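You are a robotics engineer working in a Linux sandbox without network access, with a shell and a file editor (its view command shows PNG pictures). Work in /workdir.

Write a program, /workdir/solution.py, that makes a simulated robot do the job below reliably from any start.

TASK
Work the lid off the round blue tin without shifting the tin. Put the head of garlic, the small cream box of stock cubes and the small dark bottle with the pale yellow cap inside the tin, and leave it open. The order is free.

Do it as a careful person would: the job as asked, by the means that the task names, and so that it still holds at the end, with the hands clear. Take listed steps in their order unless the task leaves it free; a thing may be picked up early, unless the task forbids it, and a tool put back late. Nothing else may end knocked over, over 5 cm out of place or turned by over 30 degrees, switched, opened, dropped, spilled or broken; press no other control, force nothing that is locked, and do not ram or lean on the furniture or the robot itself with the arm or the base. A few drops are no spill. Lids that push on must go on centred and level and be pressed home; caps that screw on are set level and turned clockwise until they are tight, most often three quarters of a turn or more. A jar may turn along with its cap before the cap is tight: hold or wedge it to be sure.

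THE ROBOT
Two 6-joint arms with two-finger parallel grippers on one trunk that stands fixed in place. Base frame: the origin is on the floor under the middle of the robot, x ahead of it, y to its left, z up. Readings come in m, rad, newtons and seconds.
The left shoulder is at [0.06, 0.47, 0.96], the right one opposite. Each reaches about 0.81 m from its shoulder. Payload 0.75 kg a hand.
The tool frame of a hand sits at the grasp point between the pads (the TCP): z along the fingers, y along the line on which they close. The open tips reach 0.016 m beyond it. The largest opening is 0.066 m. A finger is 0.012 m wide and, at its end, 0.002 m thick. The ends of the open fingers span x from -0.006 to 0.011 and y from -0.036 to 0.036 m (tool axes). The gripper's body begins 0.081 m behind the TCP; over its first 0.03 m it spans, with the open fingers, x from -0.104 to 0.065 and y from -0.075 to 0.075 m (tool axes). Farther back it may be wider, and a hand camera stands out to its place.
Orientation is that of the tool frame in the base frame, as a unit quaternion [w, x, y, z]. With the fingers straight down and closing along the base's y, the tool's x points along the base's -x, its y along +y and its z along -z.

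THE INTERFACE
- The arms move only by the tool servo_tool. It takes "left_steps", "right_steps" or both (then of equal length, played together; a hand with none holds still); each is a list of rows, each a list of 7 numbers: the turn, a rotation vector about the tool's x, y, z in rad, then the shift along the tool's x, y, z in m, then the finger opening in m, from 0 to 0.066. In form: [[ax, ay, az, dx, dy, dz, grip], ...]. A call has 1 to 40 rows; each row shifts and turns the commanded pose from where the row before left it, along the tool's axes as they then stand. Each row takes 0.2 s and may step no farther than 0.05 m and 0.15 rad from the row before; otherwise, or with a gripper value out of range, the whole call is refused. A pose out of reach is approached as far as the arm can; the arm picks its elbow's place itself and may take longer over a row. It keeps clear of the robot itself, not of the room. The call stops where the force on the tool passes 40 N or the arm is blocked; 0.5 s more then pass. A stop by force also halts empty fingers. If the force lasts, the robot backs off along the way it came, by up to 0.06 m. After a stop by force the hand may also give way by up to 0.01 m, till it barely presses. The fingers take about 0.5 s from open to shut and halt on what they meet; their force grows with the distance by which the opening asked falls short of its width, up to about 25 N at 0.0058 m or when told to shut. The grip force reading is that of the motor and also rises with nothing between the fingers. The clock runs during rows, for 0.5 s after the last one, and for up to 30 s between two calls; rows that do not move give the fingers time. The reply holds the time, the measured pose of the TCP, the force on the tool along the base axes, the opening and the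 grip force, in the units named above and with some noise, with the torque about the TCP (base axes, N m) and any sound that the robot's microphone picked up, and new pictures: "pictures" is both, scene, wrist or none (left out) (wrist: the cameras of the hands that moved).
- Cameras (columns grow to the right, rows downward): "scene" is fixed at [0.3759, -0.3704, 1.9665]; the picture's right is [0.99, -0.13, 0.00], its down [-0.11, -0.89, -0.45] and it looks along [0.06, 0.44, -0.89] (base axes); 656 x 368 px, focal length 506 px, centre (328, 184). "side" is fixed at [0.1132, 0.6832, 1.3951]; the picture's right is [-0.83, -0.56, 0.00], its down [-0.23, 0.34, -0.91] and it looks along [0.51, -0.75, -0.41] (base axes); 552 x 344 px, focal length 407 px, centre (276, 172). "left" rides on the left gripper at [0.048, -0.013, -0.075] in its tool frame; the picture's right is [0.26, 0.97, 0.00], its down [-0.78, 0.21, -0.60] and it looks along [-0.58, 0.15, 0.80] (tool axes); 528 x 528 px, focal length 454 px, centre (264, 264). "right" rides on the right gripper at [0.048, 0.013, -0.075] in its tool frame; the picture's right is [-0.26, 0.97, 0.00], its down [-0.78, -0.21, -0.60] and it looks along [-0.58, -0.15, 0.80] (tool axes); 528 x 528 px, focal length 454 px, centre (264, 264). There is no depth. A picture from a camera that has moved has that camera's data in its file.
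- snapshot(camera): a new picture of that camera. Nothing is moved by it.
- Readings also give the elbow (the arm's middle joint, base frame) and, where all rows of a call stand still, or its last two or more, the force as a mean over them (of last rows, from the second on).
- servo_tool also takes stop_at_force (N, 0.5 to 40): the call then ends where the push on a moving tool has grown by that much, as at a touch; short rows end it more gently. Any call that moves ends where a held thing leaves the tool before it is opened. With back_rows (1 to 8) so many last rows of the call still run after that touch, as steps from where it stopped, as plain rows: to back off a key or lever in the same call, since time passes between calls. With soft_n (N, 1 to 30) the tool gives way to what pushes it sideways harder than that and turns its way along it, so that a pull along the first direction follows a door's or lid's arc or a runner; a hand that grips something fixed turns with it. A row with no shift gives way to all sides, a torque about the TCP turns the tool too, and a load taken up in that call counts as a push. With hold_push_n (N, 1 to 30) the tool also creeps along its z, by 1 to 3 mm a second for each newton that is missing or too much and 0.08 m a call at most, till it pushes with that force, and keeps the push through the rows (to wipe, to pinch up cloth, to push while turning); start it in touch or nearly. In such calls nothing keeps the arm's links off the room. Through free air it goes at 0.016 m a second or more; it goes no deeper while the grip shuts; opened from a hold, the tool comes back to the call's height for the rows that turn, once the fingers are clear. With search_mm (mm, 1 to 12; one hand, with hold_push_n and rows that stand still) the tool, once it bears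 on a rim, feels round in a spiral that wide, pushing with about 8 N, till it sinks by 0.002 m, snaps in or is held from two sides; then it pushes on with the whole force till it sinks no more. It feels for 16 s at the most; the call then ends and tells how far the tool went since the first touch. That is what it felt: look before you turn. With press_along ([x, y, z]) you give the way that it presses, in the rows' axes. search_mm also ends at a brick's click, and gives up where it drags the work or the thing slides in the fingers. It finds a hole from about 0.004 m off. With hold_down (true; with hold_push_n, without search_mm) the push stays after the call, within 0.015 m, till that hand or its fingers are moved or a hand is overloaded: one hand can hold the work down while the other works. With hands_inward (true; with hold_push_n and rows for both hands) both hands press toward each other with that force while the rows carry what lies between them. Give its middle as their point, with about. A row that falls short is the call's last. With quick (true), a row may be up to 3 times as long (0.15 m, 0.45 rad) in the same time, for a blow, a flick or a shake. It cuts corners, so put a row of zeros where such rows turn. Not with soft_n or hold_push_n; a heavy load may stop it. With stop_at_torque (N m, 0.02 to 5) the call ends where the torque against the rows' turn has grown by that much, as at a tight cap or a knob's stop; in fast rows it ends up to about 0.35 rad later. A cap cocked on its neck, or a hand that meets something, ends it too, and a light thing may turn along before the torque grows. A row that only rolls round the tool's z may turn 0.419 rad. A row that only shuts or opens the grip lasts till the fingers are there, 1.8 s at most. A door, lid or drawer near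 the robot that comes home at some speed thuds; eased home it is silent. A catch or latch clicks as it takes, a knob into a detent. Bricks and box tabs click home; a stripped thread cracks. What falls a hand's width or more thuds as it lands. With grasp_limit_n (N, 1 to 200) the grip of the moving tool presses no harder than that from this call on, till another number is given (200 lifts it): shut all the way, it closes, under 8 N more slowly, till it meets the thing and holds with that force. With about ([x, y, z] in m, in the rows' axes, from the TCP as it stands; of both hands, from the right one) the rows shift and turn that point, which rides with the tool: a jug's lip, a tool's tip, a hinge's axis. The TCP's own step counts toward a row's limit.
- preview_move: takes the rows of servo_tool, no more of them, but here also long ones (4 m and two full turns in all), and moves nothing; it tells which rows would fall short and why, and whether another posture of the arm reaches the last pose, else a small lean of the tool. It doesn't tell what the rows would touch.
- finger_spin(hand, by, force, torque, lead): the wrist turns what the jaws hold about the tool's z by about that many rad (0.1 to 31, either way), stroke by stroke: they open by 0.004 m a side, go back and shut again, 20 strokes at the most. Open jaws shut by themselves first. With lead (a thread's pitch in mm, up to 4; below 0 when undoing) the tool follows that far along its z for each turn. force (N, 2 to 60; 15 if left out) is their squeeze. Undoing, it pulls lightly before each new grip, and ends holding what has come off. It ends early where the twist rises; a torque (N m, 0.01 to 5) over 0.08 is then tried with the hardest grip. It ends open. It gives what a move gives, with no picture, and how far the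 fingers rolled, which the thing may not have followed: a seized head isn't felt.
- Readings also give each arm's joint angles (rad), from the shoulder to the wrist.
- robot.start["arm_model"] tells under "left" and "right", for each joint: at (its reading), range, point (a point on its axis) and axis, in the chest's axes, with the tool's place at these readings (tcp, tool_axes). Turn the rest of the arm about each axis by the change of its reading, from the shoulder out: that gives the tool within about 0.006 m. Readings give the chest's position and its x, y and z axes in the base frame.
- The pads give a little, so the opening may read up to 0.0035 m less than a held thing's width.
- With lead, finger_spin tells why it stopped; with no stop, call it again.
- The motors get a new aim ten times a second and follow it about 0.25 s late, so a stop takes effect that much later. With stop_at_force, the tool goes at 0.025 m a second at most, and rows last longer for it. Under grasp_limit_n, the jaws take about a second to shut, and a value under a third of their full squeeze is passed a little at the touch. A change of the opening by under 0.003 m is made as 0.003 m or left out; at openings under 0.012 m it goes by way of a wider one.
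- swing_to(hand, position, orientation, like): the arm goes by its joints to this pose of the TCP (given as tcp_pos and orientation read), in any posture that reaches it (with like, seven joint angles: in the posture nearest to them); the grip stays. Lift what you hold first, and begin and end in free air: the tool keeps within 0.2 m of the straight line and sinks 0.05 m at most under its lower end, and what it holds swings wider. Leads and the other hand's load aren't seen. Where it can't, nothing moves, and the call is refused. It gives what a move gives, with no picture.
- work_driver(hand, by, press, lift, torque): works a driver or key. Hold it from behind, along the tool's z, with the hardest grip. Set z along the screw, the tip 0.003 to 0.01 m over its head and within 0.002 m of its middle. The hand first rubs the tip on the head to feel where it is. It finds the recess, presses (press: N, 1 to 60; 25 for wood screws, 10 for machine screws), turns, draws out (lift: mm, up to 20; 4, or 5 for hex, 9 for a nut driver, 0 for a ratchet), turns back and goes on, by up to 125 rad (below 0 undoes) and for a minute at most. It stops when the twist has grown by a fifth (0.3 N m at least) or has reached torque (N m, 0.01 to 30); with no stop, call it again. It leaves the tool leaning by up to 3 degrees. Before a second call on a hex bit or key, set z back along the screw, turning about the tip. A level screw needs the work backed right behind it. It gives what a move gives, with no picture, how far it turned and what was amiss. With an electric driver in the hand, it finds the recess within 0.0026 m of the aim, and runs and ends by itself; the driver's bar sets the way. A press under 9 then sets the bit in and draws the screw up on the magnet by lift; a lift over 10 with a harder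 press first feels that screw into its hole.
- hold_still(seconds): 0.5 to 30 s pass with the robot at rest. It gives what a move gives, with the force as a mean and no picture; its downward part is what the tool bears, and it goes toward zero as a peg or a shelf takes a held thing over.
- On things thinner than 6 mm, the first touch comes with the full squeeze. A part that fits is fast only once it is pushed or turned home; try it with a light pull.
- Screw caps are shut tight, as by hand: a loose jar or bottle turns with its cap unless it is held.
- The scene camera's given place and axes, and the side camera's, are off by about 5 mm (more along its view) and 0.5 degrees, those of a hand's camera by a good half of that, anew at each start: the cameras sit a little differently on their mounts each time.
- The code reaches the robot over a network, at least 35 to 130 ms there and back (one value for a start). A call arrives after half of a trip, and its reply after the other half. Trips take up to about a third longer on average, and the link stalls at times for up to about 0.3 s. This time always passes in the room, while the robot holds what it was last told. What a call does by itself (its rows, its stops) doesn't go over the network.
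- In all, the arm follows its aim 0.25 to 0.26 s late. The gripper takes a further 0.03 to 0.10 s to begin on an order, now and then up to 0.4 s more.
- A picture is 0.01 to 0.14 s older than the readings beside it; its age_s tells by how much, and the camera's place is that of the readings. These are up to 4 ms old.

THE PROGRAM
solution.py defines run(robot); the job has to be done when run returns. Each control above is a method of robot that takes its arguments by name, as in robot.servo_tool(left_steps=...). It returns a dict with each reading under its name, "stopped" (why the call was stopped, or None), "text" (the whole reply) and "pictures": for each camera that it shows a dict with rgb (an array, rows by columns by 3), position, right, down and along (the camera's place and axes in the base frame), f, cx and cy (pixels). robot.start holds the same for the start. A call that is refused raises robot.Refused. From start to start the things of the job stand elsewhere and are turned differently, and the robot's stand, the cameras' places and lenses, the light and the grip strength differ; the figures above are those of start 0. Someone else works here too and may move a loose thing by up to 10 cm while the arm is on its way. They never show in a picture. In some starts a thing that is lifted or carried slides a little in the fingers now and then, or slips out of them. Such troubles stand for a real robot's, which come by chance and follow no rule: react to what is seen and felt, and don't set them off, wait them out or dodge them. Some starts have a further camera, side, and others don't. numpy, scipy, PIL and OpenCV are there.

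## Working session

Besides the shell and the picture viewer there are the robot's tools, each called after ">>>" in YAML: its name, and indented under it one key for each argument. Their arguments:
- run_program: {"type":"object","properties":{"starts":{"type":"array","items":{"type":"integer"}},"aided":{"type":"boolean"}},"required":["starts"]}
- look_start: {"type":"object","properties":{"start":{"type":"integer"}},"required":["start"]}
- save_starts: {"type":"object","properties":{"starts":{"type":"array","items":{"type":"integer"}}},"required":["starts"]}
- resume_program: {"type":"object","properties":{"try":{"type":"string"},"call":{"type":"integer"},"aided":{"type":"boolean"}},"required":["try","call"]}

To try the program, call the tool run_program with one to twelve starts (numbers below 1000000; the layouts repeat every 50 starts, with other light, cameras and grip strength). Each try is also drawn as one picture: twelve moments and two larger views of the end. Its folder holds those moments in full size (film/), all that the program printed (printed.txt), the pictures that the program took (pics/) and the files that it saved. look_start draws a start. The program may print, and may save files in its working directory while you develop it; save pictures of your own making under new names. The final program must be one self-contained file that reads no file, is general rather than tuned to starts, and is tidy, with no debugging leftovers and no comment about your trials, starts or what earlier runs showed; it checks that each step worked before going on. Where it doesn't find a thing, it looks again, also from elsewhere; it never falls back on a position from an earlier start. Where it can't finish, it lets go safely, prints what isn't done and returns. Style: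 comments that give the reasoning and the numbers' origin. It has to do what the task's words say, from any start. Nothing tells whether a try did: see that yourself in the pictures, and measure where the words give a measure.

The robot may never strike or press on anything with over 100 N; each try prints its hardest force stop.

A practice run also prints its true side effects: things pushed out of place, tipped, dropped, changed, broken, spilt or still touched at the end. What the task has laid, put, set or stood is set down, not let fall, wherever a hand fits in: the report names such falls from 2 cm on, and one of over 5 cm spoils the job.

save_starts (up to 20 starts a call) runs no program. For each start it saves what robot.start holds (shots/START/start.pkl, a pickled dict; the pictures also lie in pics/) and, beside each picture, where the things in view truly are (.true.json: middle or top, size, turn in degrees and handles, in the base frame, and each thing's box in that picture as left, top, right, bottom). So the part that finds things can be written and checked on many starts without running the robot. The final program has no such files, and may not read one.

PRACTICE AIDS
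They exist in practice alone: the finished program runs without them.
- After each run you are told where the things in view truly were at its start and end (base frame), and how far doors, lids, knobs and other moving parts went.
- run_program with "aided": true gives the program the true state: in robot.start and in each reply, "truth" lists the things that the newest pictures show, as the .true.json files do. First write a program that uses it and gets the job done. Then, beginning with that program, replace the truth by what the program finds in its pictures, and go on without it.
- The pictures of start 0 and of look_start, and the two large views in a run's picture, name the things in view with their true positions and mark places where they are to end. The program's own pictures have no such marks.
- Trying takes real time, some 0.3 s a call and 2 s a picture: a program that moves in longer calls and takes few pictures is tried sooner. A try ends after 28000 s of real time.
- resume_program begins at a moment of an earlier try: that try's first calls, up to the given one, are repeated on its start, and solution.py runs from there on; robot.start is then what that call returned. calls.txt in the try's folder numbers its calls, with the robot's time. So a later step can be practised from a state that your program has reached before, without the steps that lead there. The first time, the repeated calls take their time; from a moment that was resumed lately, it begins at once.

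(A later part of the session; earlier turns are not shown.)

>>> run_program:
  starts: [508,532,619,629,689,603,612,613,634,637,627,618]
  aided: true

```text
start 508: the program ran to its end; ended at 223 s after 146 calls; force stops 0; side effects: none; picture: runs/039_start508/film.png
truly, at the start (base frame, m): biscuit tin middle [0.54, -0.02, 0.952], turned -90.0 degrees; bottle of vanilla essence middle [0.724, 0.185, 0.965], turned -46.0 degrees; head of garlic middle [0.517, -0.21, 0.933], turned -176.0 degrees; box of stock cubes middle [0.583, 0.179, 0.935], turned 124.0 degrees; rice cooker lever middle [0.583, -0.412, 0.974], slid to -0.0 (shut 0.0, open 0.016); rice cooker lid middle [0.74, -0.39, 1.135], turned -90.0 degrees
truly, at the end (base frame, m): biscuit tin middle [0.54, -0.022, 0.952], turned -90.0 degrees; bottle of vanilla essence middle [0.59, -0.022, 0.969], turned -54.0 degrees; head of garlic middle [0.522, -0.054, 0.937], turned -154.0 degrees; box of stock cubes middle [0.517, 0.004, 0.939], turned 135.0 degrees; rice cooker lever middle [0.583, -0.412, 0.974], slid to -0.0 (shut 0.0, open 0.016); lid middle [0.602, 0.44, 0.93], turned -55.0 degrees
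truly, parts that move: rice cooker lever slides from 0 (shut) to 16 (open) mm: -0 at the start, -0 to -0 on the way, -0 at the end; third counter drawer slides from 0 (shut) to 370 (open) mm: 0 at the start, 0 to 0 on the way, 0 at the end; second counter drawer slides from 0 (shut) to 370 (open) mm: 0 at the start, 0 to 0 on the way, 0 at the end
Done.

start 532: the program ran to its end; ended at 280 s after 181 calls; force stops 0; side effects: none; picture: runs/039_start532/film.png
truly, at the start (base frame, m): biscuit tin middle [0.44, 0.03, 0.952], turned -90.0 degrees; bottle of vanilla essence middle [0.571, 0.169, 0.965], turned -24.0 degrees; head of garlic middle [0.334, -0.255, 0.933], turned 133.0 degrees; box of stock cubes middle [0.433, 0.349, 0.935], turned 126.0 degrees; lid middle [0.44, 0.03, 0.998], turned -90.0 degrees; rice cooker lever middle [0.483, -0.362, 0.974], slid to -0.0 (shut 0.0, open 0.016); rice cooker lid middle [0.64, -0.34, 1.135], turned -90.0 degrees; rice cooker pot middle [0.64, -0.34, 1.033], turned -90.0 degrees; rice cooker middle [0.634, -0.341, 1.005], turned -82.0 degrees
truly, at the end (base frame, m): biscuit tin middle [0.44, 0.03, 0.952], turned -90.0 degrees; bottle of vanilla essence middle [0.498, 0.03, 0.969], turned -24.0 degrees; head of garlic middle [0.458, -0.025, 0.937], turned 97.0 degrees; box of stock cubes middle [0.427, 0.059, 0.939], turned 120.0 degrees; rice cooker lever middle [0.483, -0.362, 0.974], slid to -0.0 (shut 0.0, open 0.016); lid middle [0.501, 0.558, 0.93], turned -29.0 degrees; rice cooker lid middle [0.64, -0.34, 1.135], turned -90.0 degrees; rice cooker pot middle [0.64, -0.34, 1.033], turned -90.0 degrees; rice cooker middle [0.634, -0.341, 1.005], turned -82.0 degrees
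truly, parts that move: rice cooker lever slides from 0 (shut) to 16 (open) mm: -0 at the start, -0 to -0 on the way, -0 at the end; fourth counter drawer slides from 0 (shut) to 370 (open) mm: 0 at the start, 0 to 0 on the way, 0 at the end; third counter drawer slides from 0 (shut) to 370 (open) mm: 0 at the start, 0 to 0 on the way, 0 at the end
Done.

start 619: the program ran to its end; ended at 333 s after 198 calls; force stops 0; side effects: none; picture: runs/039_start619/film.png
truly, at the start (base frame, m): biscuit tin middle [0.44, 0.03, 0.952], turned -90.0 degrees; bottle of vanilla essence middle [0.644, 0.209, 0.965], turned -178.0 degrees; head of garlic middle [0.408, -0.113, 0.933], turned 108.0 degrees; box of stock cubes middle [0.324, 0.242, 0.935], turned -45.0 degrees; rice cooker lever middle [0.483, -0.362, 0.974], slid to -0.0 (shut 0.0, open 0.016); lid middle [0.44, 0.03, 0.998], turned -90.0 degrees; rice cooker lid middle [0.64, -0.34, 1.135], turned -90.0 degrees; rice cooker pot middle [0.64, -0.34, 1.033], turned -90.0 degrees; rice cooker middle [0.634, -0.341, 1.005], turned -82.0 degrees
truly, at the end (base frame, m): biscuit tin middle [0.441, 0.03, 0.952], turned -90.0 degrees; bottle of vanilla essence middle [0.498, 0.029, 0.969], turned 171.0 degrees; head of garlic middle [0.432, 0.009, 0.937], turned 124.0 degrees; box of stock cubes middle [0.422, 0.069, 0.939], turned -25.0 degrees; lid middle [0.509, 0.422, 0.929], turned -48.0 degrees; rice cooker lid middle [0.64, -0.34, 1.135], turned -90.0 degrees
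truly, parts that move: rice cooker lever slides from 0 (shut) to 16 (open) mm: -0 at the start, -0 to -0 on the way, -0 at the end; third counter drawer slides from 0 (shut) to 370 (open) mm: 0 at the start, 0 to 0 on the way, 0 at the end; second counter drawer slides from 0 (shut) to 370 (open) mm: 0 at the start, 0 to 0 on the way, 0 at the end
Trouble with the box of stock cubes: the left arm stopped: the held thing left the tool.
Trouble with the box of stock cubes: the left arm stopped: the held thing left the tool.
Trouble with the box of stock cubes: the fingers shut to 0 mm, not on the box of stock cubes.
Done.

start 629: the program ran to its end; ended at 304 s after 196 calls; force stops 0; side effects: none; picture: runs/039_start629/film.png
truly, at the start (base frame, m): biscuit tin middle [0.49, 0.03, 0.952], turned -90.0 degrees; bottle of vanilla essence middle [0.65, 0.074, 0.965], turned -81.0 degrees; head of garlic middle [0.381, -0.207, 0.933], turned 74.0 degrees; box of stock cubes middle [0.486, 0.236, 0.935], turned 2.0 degrees; lid middle [0.49, 0.03, 0.998], turned -90.0 degrees; rice cooker lever middle [0.533, -0.362, 0.974], slid to -0.0 (shut 0.0, open 0.016); rice cooker lid middle [0.69, -0.34, 1.135], turned -90.0 degrees; rice cooker pot middle [0.69, -0.34, 1.033], turned -90.0 degrees; rice cooker middle [0.684, -0.341, 1.005], turned -82.0 degrees
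truly, at the end (base frame, m): biscuit tin middle [0.491, 0.032, 0.952], turned -90.0 degrees; bottle of vanilla essence middle [0.531, 0.068, 0.969], turned -83.0 degrees; head of garlic middle [0.512, 0.008, 0.937], turned 79.0 degrees; box of stock cubes middle [0.477, 0.06, 0.939], turned -67.0 degrees; rice cooker lever middle [0.533, -0.362, 0.974], slid to -0.0 (shut 0.0, open 0.016); lid middle [0.55, 0.47, 0.93], turned -44.0 degrees
truly, parts that move: rice cooker lever slides from 0 (shut) to 16 (open) mm: -0 at the start, -0 to -0 on the way, -0 at the end; third counter drawer slides from 0 (shut) to 370 (open) mm: 0 at the start, 0 to 0 on the way, 0 at the end; fourth counter drawer slides from 0 (shut) to 370 (open) mm: 0 at the start, 0 to 0 on the way, 0 at the end
Trouble with the head of garlic: the head of garlic is no longer where it was seen.
Done.

start 689: the program ran to its end; ended at 218 s after 147 calls; force stops 0; side effects: none; picture: runs/039_start689/film.png
truly, at the start (base frame, m): biscuit tin middle [0.49, -0.07, 0.952], turned -90.0 degrees; bottle of vanilla essence middle [0.616, 0.084, 0.965], turned 15.0 degrees; head of garlic middle [0.526, -0.215, 0.933], turned 112.0 degrees; box of stock cubes middle [0.478, 0.178, 0.935], turned -50.0 degrees; rice cooker lever middle [0.533, -0.462, 0.974], slid to -0.0 (shut 0.0, open 0.016); lid middle [0.49, -0.07, 0.998], turned -90.0 degrees; rice cooker lid middle [0.69, -0.44, 1.135], turned -90.0 degrees; rice cooker pot middle [0.69, -0.44, 1.033], turned -90.0 degrees; rice cooker middle [0.684, -0.441, 1.005], turned -82.0 degrees
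truly, at the end (base frame, m): biscuit tin middle [0.491, -0.069, 0.952], turned -90.0 degrees; bottle of vanilla essence middle [0.537, -0.085, 0.969], turned 18.0 degrees; head of garlic middle [0.469, -0.104, 0.937], turned 93.0 degrees; box of stock cubes middle [0.47, -0.041, 0.939], turned -52.0 degrees; rice cooker lever middle [0.533, -0.462, 0.974], slid to -0.0 (shut 0.0, open 0.016); lid middle [0.559, 0.43, 0.93], turned -52.0 degrees; rice cooker lid middle [0.69, -0.44, 1.135], turned -90.0 degrees
truly, parts that move: rice cooker lever slides from 0 (shut) to 16 (open) mm: -0 at the start, -0 to -0 on the way, -0 at the end; third counter drawer slides from 0 (shut) to 370 (open) mm: 0 at the start, 0 to 0 on the way, 0 at the end; second counter drawer slides from 0 (shut) to 370 (open) mm: 0 at the start, 0 to 0 on the way, 0 at the end; first counter drawer slides from 0 (shut) to 370 (open) mm: 0 at the start, 0 to 0 on the way, 0 at the end; fourth counter drawer slides from 0 (shut) to 370 (open) mm: 0 at the start, 0 to 0 on the way, 0 at the end
Done.

start 603: the program ran to its end; ended at 257 s after 162 calls; force stops 0; side effects: none; picture: runs/039_start603/film.png
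truly, at the start (base frame, m): biscuit tin middle [0.49, -0.07, 0.952], turned -90.0 degrees; bottle of vanilla essence middle [0.659, 0.102, 0.965], turned 124.0 degrees; head of garlic middle [0.371, -0.268, 0.933], turned -132.0 degrees; box of stock cubes middle [0.587, 0.183, 0.935], turned 137.0 degrees; lid middle [0.49, -0.07, 0.998], turned -90.0 degrees
truly, at the end (base frame, m): biscuit tin middle [0.489, -0.071, 0.952], turned -89.0 degrees; bottle of vanilla essence middle [0.539, -0.072, 0.969], turned 124.0 degrees; head of garlic middle [0.46, -0.105, 0.937], turned -140.0 degrees; box of stock cubes middle [0.47, -0.046, 0.939], turned 130.0 degrees; rice cooker lever middle [0.533, -0.462, 0.974], slid to -0.0 (shut 0.0, open 0.016); lid middle [0.532, 0.451, 0.93], turned -60.0 degrees; rice cooker lid middle [0.69, -0.44, 1.135], turned -90.0 degrees
truly, parts that move: rice cooker lever slides from 0 (shut) to 16 (open) mm: -0 at the start, -0 to -0 on the way, -0 at the end; third counter drawer slides from 0 (shut) to 370 (open) mm: 0 at the start, 0 to 0 on the way, 0 at the end
Trouble with the box of stock cubes: the fingers shut to 0 mm, not on the box of stock cubes.
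Done.

start 612: the program ran to its end; ended at 221 s after 147 calls; force stops 0; side effects: none; picture: runs/039_start612/film.png
truly, at the start (base frame, m): biscuit tin middle [0.49, -0.02, 0.952], turned -90.0 degrees; bottle of vanilla essence middle [0.635, 0.167, 0.965], turned -96.0 degrees; head of garlic middle [0.407, -0.273, 0.933], turned 102.0 degrees; box of stock cubes middle [0.512, 0.271, 0.935], turned -152.0 degrees; lid middle [0.49, -0.02, 0.998], turned -90.0 degrees; rice cooker lever middle [0.533, -0.412, 0.974], slid to -0.0 (shut 0.0, open 0.016)
truly, at the end (base frame, m): biscuit tin middle [0.491, -0.022, 0.952], turned -89.0 degrees; bottle of vanilla essence middle [0.544, -0.015, 0.969], turned -98.0 degrees; head of garlic middle [0.468, -0.061, 0.937], turned 116.0 degrees; box of stock cubes middle [0.469, 0.006, 0.939], turned 132.0 degrees; rice cooker lever middle [0.533, -0.412, 0.974], slid to -0.0 (shut 0.0, open 0.016); lid middle [0.545, 0.522, 0.93], turned -39.0 degrees; rice cooker lid middle [0.69, -0.39, 1.135], turned -90.0 degrees
truly, parts that move: rice cooker lever slides from 0 (shut) to 16 (open) mm: -0 at the start, -0 to -0 on the way, -0 at the end; third counter drawer slides from 0 (shut) to 370 (open) mm: 0 at the start, 0 to 0 on the way, 0 at the end; second counter drawer slides from 0 (shut) to 370 (open) mm: 0 at the start, 0 to 0 on the way, 0 at the end
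Done.

start 613: the program ran to its end; ended at 268 s after 188 calls; force stops 0; side effects: none; picture: runs/039_start613/film.png
truly, at the start (base frame, m): biscuit tin middle [0.44, 0.08, 0.952], turned -90.0 degrees; bottle of vanilla essence middle [0.592, 0.202, 0.965], turned -84.0 degrees; head of garlic middle [0.427, -0.089, 0.933], turned 33.0 degrees; box of stock cubes middle [0.484, 0.234, 0.935], turned -73.0 degrees; lid middle [0.44, 0.08, 0.998], turned -90.0 degrees; rice cooker lever middle [0.483, -0.312, 0.974], slid to -0.0 (shut 0.0, open 0.016); rice cooker lid middle [0.64, -0.29, 1.135], turned -90.0 degrees; rice cooker pot middle [0.64, -0.29, 1.033], turned -90.0 degrees; rice cooker middle [0.634, -0.291, 1.005], turned -82.0 degrees
truly, at the end (base frame, m): biscuit tin middle [0.441, 0.081, 0.952], turned -90.0 degrees; bottle of vanilla essence middle [0.501, 0.076, 0.969], turned -87.0 degrees; head of garlic middle [0.456, 0.033, 0.937], turned -3.0 degrees; box of stock cubes middle [0.427, 0.11, 0.939], turned -56.0 degrees; lid middle [0.503, 0.505, 0.93], turned -39.0 degrees; rice cooker lever middle [0.483, -0.312, 0.974], slid to -0.0 (shut 0.0, open 0.016); rice cooker lid middle [0.64, -0.29, 1.135], turned -90.0 degrees
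truly, parts that move: rice cooker lever slides from 0 (shut) to 16 (open) mm: -0 at the start, -0 to -0 on the way, -0 at the end; third counter drawer slides from 0 (shut) to 370 (open) mm: 0 at the start, 0 to 0 on the way, 0 at the end; second counter drawer slides from 0 (shut) to 370 (open) mm: 0 at the start, 0 to 0 on the way, 0 at the end; fourth counter drawer slides from 0 (shut) to 370 (open) mm: 0 at the start, 0 to 0 on the way, 0 at the end
Done.

start 634: the program ran to its end; ended at 305 s after 175 calls; force stops 0; side effects: none; picture: runs/039_start634/film.png
truly, at the start (base frame, m): biscuit tin middle [0.44, 0.03, 0.952], turned -90.0 degrees; bottle of vanilla essence middle [0.648, 0.149, 0.965], turned -6.0 degrees; head of garlic middle [0.31, -0.152, 0.933], turned -86.0 degrees; box of stock cubes middle [0.372, 0.203, 0.935], turned 116.0 degrees; lid middle [0.44, 0.03, 0.998], turned -90.0 degrees; rice cooker lever middle [0.483, -0.362, 0.974], slid to -0.0 (shut 0.0, open 0.016); rice cooker lid middle [0.64, -0.34, 1.135], turned -90.0 degrees
truly, at the end (base frame, m): biscuit tin middle [0.44, 0.032, 0.952], turned -90.0 degrees; bottle of vanilla essence middle [0.478, 0.08, 0.933], turned -123.0 degrees; head of garlic middle [0.459, -0.027, 0.937], turned -113.0 degrees; box of stock cubes middle [0.426, 0.059, 0.939], turned 123.0 degrees; rice cooker lever middle [0.483, -0.362, 0.974], slid to -0.0 (shut 0.0, open 0.016); lid middle [0.505, 0.43, 0.93], turned -45.0 degrees; rice cooker lid middle [0.64, -0.34, 1.135], turned -90.0 degrees; rice cooker pot middle [0.64, -0.34, 1.033], turned -90.0 degrees; rice cooker middle [0.634, -0.341, 1.005], turned -82.0 degrees
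truly, parts that move: rice cooker lever slides from 0 (shut) to 16 (open) mm: -0 at the start, -0 to -0 on the way, -0 at the end; third counter drawer slides from 0 (shut) to 370 (open) mm: 0 at the start, 0 to 0 on the way, 0 at the end; fourth counter drawer slides from 0 (shut) to 370 (open) mm: 0 at the start, 0 to 0 on the way, 0 at the end
Trouble with the small bottle: the left arm stopped: the held thing left the tool.
Done.

start 637: the program ran to its end; ended at 319 s after 211 calls; force stops 0; side effects: none; picture: runs/039_start637/film.png
truly, at the start (base frame, m): biscuit tin middle [0.44, 0.08, 0.952], turned -90.0 degrees; bottle of vanilla essence middle [0.604, 0.121, 0.965], turned -139.0 degrees; head of garlic middle [0.348, -0.23, 0.933], turned 30.0 degrees; box of stock cubes middle [0.445, 0.281, 0.935], turned 140.0 degrees; lid middle [0.44, 0.08, 0.998], turned -90.0 degrees; rice cooker lever middle [0.483, -0.312, 0.974], slid to -0.0 (shut 0.0, open 0.016); rice cooker lid middle [0.64, -0.29, 1.135], turned -90.0 degrees; rice cooker pot middle [0.64, -0.29, 1.033], turned -90.0 degrees; rice cooker middle [0.634, -0.291, 1.005], turned -82.0 degrees; cumin jar middle [0.68, 0.12, 0.955], turned -75.0 degrees
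truly, at the end (base frame, m): biscuit tin middle [0.439, 0.082, 0.952], turned -90.0 degrees; bottle of vanilla essence middle [0.502, 0.072, 0.969], turned -157.0 degrees; head of garlic middle [0.457, 0.034, 0.937], turned 4.0 degrees; box of stock cubes middle [0.423, 0.12, 0.939], turned 113.0 degrees; lid middle [0.497, 0.54, 0.93], turned -36.0 degrees; rice cooker lever middle [0.483, -0.312, 0.974], slid to -0.0 (shut 0.0, open 0.016); rice cooker lid middle [0.64, -0.29, 1.135], turned -90.0 degrees
truly, parts that move: rice cooker lever slides from 0 (shut) to 16 (open) mm: -0 at the start, -0 to -0 on the way, -0 at the end; third counter drawer slides from 0 (shut) to 370 (open) mm: 0 at the start, 0 to 0 on the way, 0 at the end
Trouble with the small bottle: the left arm stopped: the held thing left the tool.
Done.

start 627: the program ran to its end; ended at 254 s after 163 calls; force stops 0; side effects: none; picture: runs/039_start627/film.png
truly, at the start (base frame, m): biscuit tin middle [0.44, -0.02, 0.952], turned -90.0 degrees; bottle of vanilla essence middle [0.621, 0.1, 0.965], turned 168.0 degrees; head of garlic middle [0.302, -0.171, 0.933], turned 129.0 degrees; box of stock cubes middle [0.322, 0.152, 0.935], turned 108.0 degrees; lid middle [0.44, -0.02, 0.998], turned -90.0 degrees
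truly, at the end (base frame, m): biscuit tin middle [0.441, -0.018, 0.952], turned -90.0 degrees; bottle of vanilla essence middle [0.491, -0.047, 0.969], turned 168.0 degrees; head of garlic middle [0.415, -0.063, 0.937], turned 135.0 degrees; box of stock cubes middle [0.433, 0.003, 0.939], turned 129.0 degrees; rice cooker lever middle [0.483, -0.412, 0.974], slid to -0.0 (shut 0.0, open 0.016); lid middle [0.507, 0.346, 0.929], turned -55.0 degrees; rice cooker lid middle [0.64, -0.39, 1.135], turned -90.0 degrees; rice cooker pot middle [0.64, -0.39, 1.033], turned -90.0 degrees; rice cooker middle [0.634, -0.391, 1.005], turned -82.0 degrees
truly, parts that move: rice cooker lever slides from 0 (shut) to 16 (open) mm: -0 at the start, -0 to -0 on the way, -0 at the end; second counter drawer slides from 0 (shut) to 370 (open) mm: 0 at the start, 0 to 0 on the way, 0 at the end; third counter drawer slides from 0 (shut) to 370 (open) mm: 0 at the start, 0 to 0 on the way, 0 at the end
Trouble with the box of stock cubes: the box of stock cubes is no longer where it was seen.
Done.

start 618: the program ran to its end; ended at 227 s after 150 calls; force stops 0; side effects: none; picture: runs/039_start618/film.png
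truly, at the start (base frame, m): biscuit tin middle [0.49, -0.02, 0.952], turned -90.0 degrees; bottle of vanilla essence middle [0.635, 0.047, 0.965], turned 60.0 degrees; head of garlic middle [0.41, -0.246, 0.933], turned 116.0 degrees; box of stock cubes middle [0.357, 0.221, 0.935], turned -10.0 degrees; rice cooker lever middle [0.533, -0.412, 0.974], slid to -0.0 (shut 0.0, open 0.016); lid middle [0.49, -0.02, 0.998], turned -90.0 degrees; rice cooker lid middle [0.69, -0.39, 1.135], turned -90.0 degrees; rice cooker pot middle [0.69, -0.39, 1.033], turned -90.0 degrees; rice cooker middle [0.684, -0.391, 1.005], turned -82.0 degrees
truly, at the end (base frame, m): biscuit tin middle [0.488, -0.027, 0.952], turned -89.0 degrees; bottle of vanilla essence middle [0.548, -0.016, 0.969], turned 65.0 degrees; head of garlic middle [0.469, -0.064, 0.937], turned 139.0 degrees; box of stock cubes middle [0.463, -0.002, 0.939], turned -48.0 degrees; rice cooker lever middle [0.533, -0.412, 0.974], slid to -0.0 (shut 0.0, open 0.016); lid middle [0.554, 0.401, 0.93], turned -51.0 degrees; rice cooker lid middle [0.69, -0.39, 1.135], turned -90.0 degrees
truly, parts that move: rice cooker lever slides from 0 (shut) to 16 (open) mm: -0 at the start, -0 to -0 on the way, -0 at the end; third counter drawer slides from 0 (shut) to 370 (open) mm: 0 at the start, 0 to 0 on the way, 0 at the end; second counter drawer slides from 0 (shut) to 370 (open) mm: 0 at the start, 0 to 0 on the way, 0 at the end
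Done.
```

```bash
cd /workdir && ls runs | tail -15 && cat runs/039_start618/printed.txt | head -50; grep " tin \|DOWN\|PICK" runs/039_start618/dbg.txt | head -80
```

```text
035_start539
035_start580
035_start586
039_start508
039_start532
039_start603
039_start612
039_start613
039_start618
039_start619
039_start627
039_start629
039_start634
039_start637
039_start689
Done.
[70] DOWN 4.2 ()  w 0.02
[79]   tin 12 1.0 [0.4 3.1 0. ] blue 0.0
[90] PICK box of stock cubes left cost 0.7 gap 27.0 open 58.0 err [1.6 0.9 0. ]
[122] DOWN -6.0 (0.0,) ('foot', np.float64(1.0), 'tilt', 1) w 0.0291
[133]   tin 18 1.0 [0.7 3.  0. ] blue 0.0
[141] PICK head of garlic right cost 0.9 gap 12.0 open 66.0 err [-1.7 -0.6  0. ]
[166] DOWN -6.4 (0.0,) ('foot', np.float64(-6.0), 'tilt', 22) w 0.0442
[177]   tin 24 1.0 [-2.2 -5.5  0. ] blue 0.0
[183] PICK small bottle left cost 0.3 gap 22.3 open 48.0 err [-0.3 -0.7 -0. ]
[214] DOWN 0.1 (0.003,) ('foot', np.float64(0.0), 'tilt', 1) w 0.0213
```

```bash
cd /workdir && cat dev/build.sh && wc -l src/*.py && cat src/e_job.py
```

```text
#!/bin/bash
cd /workdir
cat src/a_head.py src/b_arm.py src/c_vision.py src/c_things.py src/d_plan.py src/e_job.py > solution.py
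[ "$1" = final ] || { python dev/patch.py; cat dev/hooks.py >> solution.py; }
[ -n "$2" ] && cat dev/$2 >> solution.py
(cd /tmp && python -c "exec(open('/workdir/solution.py').read())") && wc -l solution.py
   73 src/a_head.py
  254 src/b_arm.py
  321 src/c_things.py
  289 src/c_vision.py
  194 src/d_plan.py
  535 src/e_job.py
 1666 total
# ---------------------------------------------------------------------------------- the moves

# Heights of the TCP that clear the tin and the things, and also the tallest jar (1.16).
TRAVEL, OVERVIEW = 1.09, 1.19


def viewpoint(arm, point, distance, tilt=0.1, aside=0.0, lowest=1.06):
    """A pose from which the hand's camera sees the point in the part of its picture that the
    fingers leave free. It is tilted more, or turned less aside, only as far as it takes to be
    in reach and in front of the trunk."""
    reach, side = Reach(arm), np.sign(SHOULDER[arm.side][1])
    part, tilt = grid(np.linspace(1, 0, 4), np.arange(tilt, 0.9, 0.03))
    axes = tool_axes(reach.heading(point) + part * aside, tilt)
    eye, ray = axes @ [0.048, -0.013 * side, -0.075], axes @ [-0.41, 0.105 * side, 0.906]
    distance = np.maximum(distance, (point[2] - eye[:, 2] - lowest) / ray[:, 2])
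    pos = point - eye - distance[:, None] * ray
    cost = tilt - part + 10 * np.maximum(0.2 - pos[:, 0], 0)
    k = np.argmin(np.where(reach.covers(pos, axes), cost, 10 - tilt + part))
    return reach.pull_in(pos[k], axes[k])


def travel(arm, pose):
    """Go to the pose; unless it is close by, go up first and cross at a safe height."""
    here, reach = arm.pose(), Reach(arm, STRETCHES[1][0])
    ends = [here, pose] if apart(here[0], pose[0]) > 0.02 else []
    way = [reach.pull_in(at_height(pos, TRAVEL), axes) for pos, axes in ends if pos[2] < TRAVEL]
    arm.follow(way + [pose], 0.04)


def look_at(arm, point, distance, **options):
    travel(arm, viewpoint(arm, point, distance, **options))
    return arm.look()


def parking(arm):
    """Short of the counter and out to the side, where the scene camera looks past the arm."""
    pos = np.array([0.27, 0.52 * np.sign(SHOULDER[arm.side][1]), 1.17])
    return pos, tool_axes(Reach(arm).heading(pos), 0.15)


def park(arm):
    if apart(arm.pose()[0], parking(arm)[0]) > 0.04:
        travel(arm, parking(arm))
    if arm.opening != OPEN:
        arm.grip(OPEN)


def retreat(arm, way):
    """Back up along a way that was followed down."""
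    height = arm.pose()[0][2]
    arm.follow([pose for pose in way[::-1] if pose[0][2] > height + 0.005], 0.015)


def set_down(arm, way, beyond=0.003):
    """Follow a way down till something touches or the hand is about so far beyond its end, and
    say how far above the end it has stopped.

    Forces drown in the joints' friction, but the arm is soft: at the touch the hand simply
    stays behind its command. So the last 4 cm go in steps of 4 mm. Friction alone can swallow
    up to 8 mm, so the earlier the hand stalls, the more steps it takes to believe it.
    """
    end, axes = way[-1]
    high = [pose for pose in way if pose[0][2] > end[2] + 0.035]
    for pose in high:
        arm.follow([pose], 0.015)
        if arm.pose()[0][2] > pose[0][2] + 0.014:
            return arm.pose()[0][2] - end[2]
    height, stalls = arm.settle(high)[2] + high[-1][0][2] - end[2], 0
    low = way[len(high) - 1:] + [(end - (beyond + 0.008) * UP, axes)]
    for pose in (pose for a, b in zip(low, low[1:]) for pose in between(a, b, 0.0042, 1.0)):
        if pose[0][2] - end[2] < height - 0.002:
            arm.creep(pose)
            before, height = height, arm.pose()[0][2] - end[2]
            stalls = stalls + 1 if before - height < 0.0018 else 0
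            if height < 0.002 - beyond or stalls > (height > 0.003) + int(height > 0.012):
                break
    return height


def let_go(arm, opening, way):
    """Take the push off first, or the hand would sink as the fingers open."""
    arm.follow([arm.pose()])
    arm.grip(opening)
    retreat(arm, way)


def straight_down(arm, pose):
    reach = Reach(arm, STRETCHES[-1][0])
    return [reach.pull_in(pose[0] + rise * UP, pose[1]) for rise in (0.07, 0.04, 0.02)] + [pose]


def put_back(arm):
    """Return a load to where it was taken, crossing at the height that it was lifted to."""
    (way, opening), (pos, axes) = arm.way_back, arm.pose()
    if np.linalg.norm(pos - way[-1][0]) < 0.04:
        arm.follow(way[-1:], 0.005)
    else:
        arm.follow([Reach(arm, STRETCHES[1][0]).pull_in(at_height(pos, way[0][0][2]), axes)])
        set_down(arm, way)
    let_go(arm, opening, way)


# ------------------------------------------------------------------------------------ the job

class Job:
    def __init__(self, robot):
        self.robot = robot
        self.left, self.right = self.arms = Arm(robot, "left"), Arm(robot, "right")
        self.tin = None         # the middle of its rim, once the arms are calibrated on it
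        self.watched = False    # whether that middle is the scene camera's rather than a hand's
        self.open = False
        self.lid = None         # the middle of its top, once it lies on the counter
        self.guesses = {}       # for each thing outside the tin, where the scene camera sees it
        self.inside = {}        # the things in the tin
        self.refuted = []       # guesses that a hand's camera or fingers did not bear out
        self.missed = []        # places where the closest look did not show the thing
        self.shunned = []       # places where the way down with a load was blocked
        self.fallen = set()     # things that left the fingers over the tin
        self.failures = Counter()

    def other(self, arm):
        return self.left if arm is self.right else self.right

    def missing(self):
        return [name for name in KINDS if name not in self.inside]

    def shapes(self, name):
        """A thing is also looked for on its side once something has gone wrong with it."""
        return KINDS[name] if self.failures[name] else KINDS[name][:1]

    def scene(self):
        return View(self.robot.snapshot(camera="scene")["pictures"]["scene"])

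    def overlook(self):
        """A scene picture with the arms out of the way."""
        for arm in self.arms:
            park(arm)
        return self.scene()

    def sweep(self):
        """Pictures of the counter from high up, for what the scene camera does not show."""
        for arm, places in ((self.left, (0.38, 0.18, 0.0)), (self.right, (-0.3, -0.1))):
            park(self.other(arm))
            for y in places:
                point = np.array([0.52, y, COUNTER])
                yield look_at(arm, point, 0.42, lowest=OVERVIEW)

    def guess(self, view):
        for name in self.missing():
            found = find(view, self.shapes(name), self.tin, 0.5, least=0.4)
            self.guesses[name] = self.likeliest(found)

    def likeliest(self, found):
        def doubt(thing):
            return 0.3 * sum(apart(thing.pos, place) < 0.025 for place in self.refuted)
        beside = [thing for thing in found if apart(thing.pos, self.tin) > TIN_RADIUS + 0.008]
        return sorted(beside, key=lambda thing: doubt(thing) - thing.score)

    def solids(self, but=None):
        """What stands about, leaving out the sightings of the thing that is to be moved."""
        things = [found[0] for found in self.guesses.values() if found and found[0].score > 0.55]
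        solids = [thing.solid() for thing in things + list(self.inside.values())
                  if but is None or apart(thing.pos, but.pos) > 0.035]
        if self.lid is not None:
            solids.append(Solid(self.lid, LID_RADIUS, self.lid[2] + 0.02))
        return solids

    # ---- finding the tin

    def locate_lid(self, z):
        centre = find_lid(self.overlook(), z)
        if centre is None:
            found = (find_lid(view, z) for view in self.sweep())
            centre = next((centre for centre in found if centre is not None), None)
        if centre is None:
            raise Trouble("the blue lid is nowhere to be seen")
        return centre

    def get_ready(self):
        """Find the tin, and calibrate both arms on its lid from three sides."""
        centre = self.locate_lid(LID_TOP)
        for arm in self.arms[::-1]:
            sides = (0.26, 0.3, 0.45), (0.26, 0.3, -0.45), (0.27, 0.0, 0.0)
            views = [look_at(arm, centre, distance, tilt=tilt, aside=aside, lowest=TRAVEL)
                     for distance, tilt, aside in sides]
            arm.eye_error = find_eye_error(views)
            for view in views:
                arm.place(view)
                view.hide_fingers(arm.width)
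            if not calibrate(arm, views, centre):
                raise Trouble(f"the {arm.side} hand's pictures of the lid do not agree")
            park(arm)
        if apart(self.locate_lid(LID_TOP), centre) > 0.015:
            raise Trouble("the tin was moved while the arms were calibrated on it")
        self.tin, self.watched = centre, find_lid(self.scene(), LID_TOP) is not None

    # ---- the lid

    def spot_for_lid(self):
        """A bare place left of the tin, no nearer to the counter's edge and far from things."""
        scene = self.overlook()
        self.guess(scene)
        close = look_at(self.left, at_height(self.tin + [0.02, 0.45, 0], COUNTER), 0.42)
        dx, dy = grid(np.arange(-0.02, 0.061, 0.02), np.arange(0.24, 0.541, 0.02))
        spots = at_height(self.tin, COUNTER) + np.c_[dx, dy, 0 * dx]
        disc = spots[:, None] + rings([(r, 0.0) for r in (0.03, 0.06, 0.09, 0.115)], 24)
        clear = (bare(scene, disc) | bare(close, disc)).mean(axis=1)
        gap = room(spots, self.solids() + [Solid(self.tin, TIN_RADIUS, RIM)]) - LID_RADIUS
        cost = 20 * (1 - clear) + tightness(gap - 0.02) + 5 * ramp(gap, 0.12, 0.0) + dy - dx
        cost += sum(10 * ramp(apart(spots, place), 0.1, 0.0) for place in self.shunned)
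        return spots[np.argmin(cost)]

    def take_knob(self, lid):
        """Shut the left hand on the knob, with the fingers as upright as the reach allows."""
        arm, reach = self.left, Reach(self.left)
        # The lid's outline gives the place to 3 mm, which beats a flat view along its line.
        knob = Knob(lid + KNOB_HEIGHT * UP, error=np.eye(2) * 0.003 ** 2)
        axes = tool_axes(reach.heading(lid), np.arange(0.2, 1.01, 0.02))
        fine = reach.covers(knob.pos - axes @ Knob.hold + 0.035 * UP, axes)
        axes = axes[np.argmax(np.r_[fine[:-1], True])]
        above = knob.pos - axes @ (Knob.hold + [-0.005, 0, 0.043]) + 0.01 * UP, axes
        travel(arm, above)
        seen = search(arm.look(), Knob, knob.pos, 0.03, floor=lid[2], count=1)
        if not seen or seen[0].score < 0.35 or apart(seen[0].pos, knob.pos) > 0.02:
            raise Trouble("the knob is not where the lid was seen")
        knob.merge(seen[0])
        # The knob is so low that the tips have to rest on the lid for a safe hold. 8 mm of push
        # make sure of that despite friction; straight down, they cannot shift the tin.
        pos = knob.pos - axes @ Knob.hold
        way = straight_down(arm, (pos, axes))
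        arm.follow(way[:2], 0.015)
        arm.settle(way[:2])
        arm.follow([way[2], (pos - 0.008 * UP, axes)], 0.003)
        if arm.pose()[0][2] > pos[2] + 0.007:
            retreat(arm, way)
            raise Trouble("the fingers do not get down to the knob")
        arm.way_back = way, Knob.release
        arm.grip(0.0, grasp_limit_n=Knob.squeeze)
        if abs(arm.width - Knob.width) > 0.006:
            let_go(arm, OPEN, way)
            raise Trouble("the fingers did not shut on the knob")
        return arm.pose()

    def loose(self):
        """The lid pops as it leaves its seat, and snaps if it goes back into it."""
        return self.left.heard.rfind("pop") > self.left.heard.rfind("snap")

    def work_loose(self, pose):
        """Pull slowly and straight up, so that the tin stays put. If the lid does not come
        free, go back down and rock it a little before the next pull."""
        arm = self.left
        for rock in (0.0, 0.04, 0.07):
            for angle in (rock, -rock, 0.0) if rock else ():
                arm.follow([(pose[0] + 0.004 * UP, pose[1] @ about(0, angle))])
            arm.follow([(pose[0] + 0.03 * UP, pose[1])], 0.003)
            if self.loose():
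                return
            arm.follow([pose], 0.003)
        raise Trouble("the lid does not come off")

    def carry_lid(self, lid, grasp, spot):
        """The way from over the tin down to the spot. The lid has to stay level, so the hand
        keeps its tilt; it turns along with the arm only as far as its wrist stays bent."""
        reach = Reach(self.left, STRETCHES[1][0])
        # The lid's skirt passes 3.5 cm over the bottle, the tallest of the things.
        top = reach.pull_in(grasp[0] + 0.075 * UP, grasp[1])
        for part in np.linspace(1, 0, 6):
            turned = about(2, part * (reach.heading(spot) - reach.heading(lid)))
            pos, axes = spot + LID_SKIRT * UP + turned @ (grasp[0] - lid), turned @ grasp[1]
            way = [top, (at_height(pos, top[0][2]), axes)] + straight_down(self.left, (pos, axes))
            if all(reach.covers(*pose) for pose in way):
                break
        return way

    def open_tin(self):
        arm, lid = self.left, self.tin
        if self.failures["lid"]:
            # The lid may have come down anywhere, and the tin may have been moved.
            loose = self.loose()
            if loose and blueness(self.overlook(), self.tin) < 0.1:
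                self.open = True
                self.lid = self.locate_lid(COUNTER + LID_SKIRT)
                return
            lid = self.locate_lid(LID_TOP)
            fit = fit_lid(look_at(arm, lid, 0.3), lid, rise=0.03 * loose, tip=0.3 * loose)
            lid = fit.pos if fit.quality > 0.4 else lid
            self.tin = self.tin if loose else lid
        spot = self.spot_for_lid()
        grasp = self.take_knob(lid)
        way = self.carry_lid(lid, grasp, spot)
        try:
            self.work_loose(grasp)
            arm.follow(way[:1], 0.02)
            if not arm.holds():
                raise Trouble("the knob slipped out of the fingers")
        except Trouble:
            if not arm.holds():
                let_go(arm, OPEN, way[:1])
            raise
        arm.follow(way[1:2])
        # The draining board's rim and a slide in the fingers make it touch up to 2.5 cm early.
        if set_down(arm, way[2:]) > 0.025:
            self.shunned.append(spot)
            raise Trouble("something lies where it was to be laid")
        let_go(arm, Knob.release, way[2:])
        self.open, self.lid = True, spot + LID_SKIRT * UP

    # ---- the things

    def check_tin(self, view):
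        """Make sure that the tin is open, and follow it if it has been moved. Only the camera
        that found it can tell, as two cameras may disagree by 2 to 3 cm."""
        if blueness(view, self.tin) > 0.6:
            self.open, self.lid = False, None
            raise Trouble("the lid still covers the tin")
        centre = find_tin(view, self.tin) if self.watched else None
        if centre is not None and apart(centre, self.tin) > 0.008:
            for thing in self.inside.values():
                thing.pos += centre - self.tin
            self.tin = centre

    def confirm(self, arm, name, guess):
        """The thing as two pictures from the hand agree on it, or None.

        The first is taken from above the jars, since the scene camera can mistake their caps
        for things, and from the side away from the tin, which gives the second a different
        line of sight: a likeness at another height, as on a jar's label, shifts between the two.
        A clear sighting up to 12 cm off is the thing, moved by someone.
        """
        def sightings(view):
            return [seen for seen in find(view, self.shapes(name), place, 0.12, least=0.45)
                    if (seen.score > 0.7 or apart(seen.pos, place) < 0.03)
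                    and apart(seen.pos, self.tin) > TIN_RADIUS]

        def merit(seen):
            return seen.score + 0.1 * (type(seen) is type(guess))

        park(self.other(arm))
        reach, place = Reach(arm), guess.pos
        for _ in range(2):
            away = np.sign(reach.heading(self.tin) - reach.heading(place))
            firsts = sightings(look_at(arm, place, 0.36, aside=0.45 * away, lowest=OVERVIEW))
            if not firsts:
                return None
            place = max(firsts, key=merit).pos
            seconds = sightings(look_at(arm, place, 0.27))
            pairs = [(a, b) for a in firsts for b in seconds if a.misfit(b) < 1.8]
            if pairs:
                thing, second = max(pairs, key=lambda pair: merit(pair[0]) + pair[1].score)
                thing.merge(second)
                return thing
            place = seconds[0].pos if seconds else place
        return None

    def planner(self, thing):
        return Planner(thing, self.tin, self.solids(but=thing), self.shunned)

    def locate(self, name, guesses):
        """The first of the guesses that proves right, with the plan for picking it up."""
        for guess in guesses[:3]:
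            rough = self.planner(guess).whole_move(self.arms)
            arm = rough.arm if rough else self.left if guess.pos[1] > 0 else self.right
            thing = self.confirm(arm, name, guess)
            if thing is None and guess.score > 0.65:
                # A jar may hide it from this hand.
                arm = self.other(arm)
                thing = self.confirm(arm, name, guess)
            if thing is None:
                self.refuted.append(guess.pos)
                continue
            planner = self.planner(thing)
            pick = planner.whole_move([arm]) or planner.whole_move([self.other(arm)])
            if pick is None:
                raise Trouble(f"there is no safe way to bring the {name} from where it is")
            if pick.arm is not arm:
                park(arm)
            return thing, pick
        return None

    def look_inside(self, name, first, expected=None):
        """The thing as it lies in the tin, or None. The near wall hides part of the floor from
        either hand, so the other one looks too if need be."""
        others = [thing for other, thing in self.inside.items() if other != name]
        for arm in sorted(self.arms, key=lambda arm: arm is not first):
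            park(self.other(arm))
            view = look_at(arm, at_height(self.tin, 0.96), 0.30, lowest=TRAVEL)
            shapes = [type(expected)] if expected else self.shapes(name)
            for seen in find(view, shapes, self.tin, 0.075, least=0.35, floor=TIN_FLOOR):
                if ((seen.score > 0.55 or expected and apart(seen.pos, expected.pos) < 0.025)
                        and all(apart(seen.pos, thing.pos) > 0.03 for thing in others)):
                    return seen
        return None

    def look_closely(self, name, thing, arm):
        """Make sure that the thing is still there, and refine its place."""
        seen = search(arm.look(), type(thing), thing.pos, 0.02, count=1)
        if seen and seen[0].score > 0.3 and thing.misfit(seen[0]) < 2.5:
            thing.merge(seen[0])
        elif all(apart(thing.pos, place) > 0.012 for place in self.missed):
            # If it is found here again, it had not been moved but is hard to see from close by.
            self.missed.append(thing.pos)
            raise Trouble(f"the {name} is no longer where it was seen")

    def pick_up(self, name, thing, pick):
        arm, planned = pick.arm, thing.pos.copy()
        travel(arm, pick.poses[0])
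        arm.allow_for(pick.poses[0])
        # A lying bottle is seen end on from here, and shows too little.
        if type(thing) is not LyingBottle:
            self.look_closely(name, thing, arm)
        pick.poses, pick.lift = ([(pos + thing.pos - planned, axes) for pos, axes in poses]
                                 for poses in (pick.poses, pick.lift))
        arm.grip(pick.opening)
        try:
            arm.follow(pick.poses[1:], 0.012)
            if arm.settle(pick.poses)[2] > 0.007:
                raise Trouble(f"the fingers do not get down to the {name}")
            arm.way_back = pick.lift[:0:-1] + [arm.pose()], pick.opening
            arm.grip(0.0, grasp_limit_n=thing.squeeze)
            if abs(arm.width - thing.width) > 0.007:
                self.refuted.append(planned)
                raise Trouble(f"the fingers shut to {arm.width * 1000:.0f} mm, not on the {name}")
        except Trouble:
            let_go(arm, pick.opening, pick.poses)
            raise
        return arm.pose()

    def put_in(self, name, thing, pick, grasp):
        """Carry the thing over and set it down: in the tin, or beside it for the other hand."""
        arm, way = pick.arm, []
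        try:
            put = self.planner(thing).put(arm, grasp, limit=2 * HOPELESS)
            if put is None:
                raise Trouble(f"there is no room for the {name} in the tin")
            arm.follow(pick.lift, 0.02)
            arm.follow(put.poses[:1])
            if not arm.holds():
                raise Trouble(f"the {name} slipped out of the fingers")
            arm.allow_for(put.poses[0])
            way = put.poses
            # What has slid in the fingers touches up to 3 cm early; higher up it is in the way.
            # But a lying bottle that has found no room beside the box (5 cm) may rest on it.
            on_top = type(thing) is LyingBottle and self.failures[name] > 1
            height = set_down(arm, way, 0.0 if put.hover else 0.003)
            if height > (0.053 - put.hover if on_top else 0.03):
                self.shunned.append(put.end.pos)
                raise Trouble(f"the way down is blocked for the {name}")
        except Trouble:
            if not arm.holds():
                if apart(arm.pose()[0], self.tin) < TIN_RADIUS + 0.05:
                    self.fallen.add(name)
                arm.grip(thing.release)
            retreat(arm, way)
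            raise
        let_go(arm, thing.release, way)
        return put.end

    def bring(self, name):
        view = self.overlook()
        self.check_tin(view)
        self.guess(view)
        found = self.locate(name, self.guesses[name])
        if found is None and name in self.fallen and (seen := self.look_inside(name, self.left)):
            del self.guesses[name]
            self.inside[name] = seen
            return
        if found is None:
            seen = [thing for view in self.sweep()
                    for thing in find(view, self.shapes(name), self.tin, 0.5, least=0.5)]
            found = self.locate(name, self.likeliest(seen))
        if found is None:
            raise Trouble("it is nowhere to be seen")
        thing, pick = found
        end = self.put_in(name, thing, pick, self.pick_up(name, thing, pick))
        if apart(end.pos, self.tin) > TIN_RADIUS:
            return      # it is still missing, so the other hand fetches it next
        del self.guesses[name]
        self.inside[name] = end
        pick.arm.grip(OPEN)
        seen = self.look_inside(name, pick.arm, end)
        if seen:
            self.inside[name] = seen
        else:
            print(f"The {name} was set down in the tin, but the pictures do not show it clearly.")

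    # ---- the whole

    def next_step(self):
        """What is to be dealt with next; a thing that keeps failing lets the others go first."""
        if self.tin is None:
            return "tin", self.get_ready
        if not self.open:
            return "lid", self.open_tin
        name = min(self.missing(), key=lambda name: self.failures[name] // 3, default=None)
        return name, lambda: self.bring(name)

    def unfold(self):
        """Bring both arms into the posture that all further moves keep."""
        for arm in self.arms:
            try:
                arm.swing(*parking(arm))
            except self.robot.Refused:
                travel(arm, parking(arm))

    def attempt(self, name, step):
        """Try a step, after putting back what a failed one has left in a hand."""
        try:
            for arm in self.arms:
                if arm.holds():
                    put_back(arm)
            step()
        except (Trouble, self.robot.Refused) as trouble:
            self.failures[name] += 1
            print(f"Trouble with the {name}: {trouble}.")
            return False
        return True

    def do(self):
        self.attempt("arms", self.unfold)
        # Five steps with six tries each, and some to spare for handing things on.
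        for _ in range(40):
            name, step = self.next_step()
            if name is None or self.failures[name] >= 6:
                break
            self.attempt(name, step)
        for _ in range(3):
            if self.attempt("arms", self.overlook):
                break
        undone = ["the lid is lost" if self.open else "the tin is not open"] * (self.lid is None)
        undone += [f"the {name} is not in the tin" for name in self.missing()]
        print("Not done: " + ", ".join(undone) + "." if undone else "Done.")


def run(robot):
    Job(robot).do()
```

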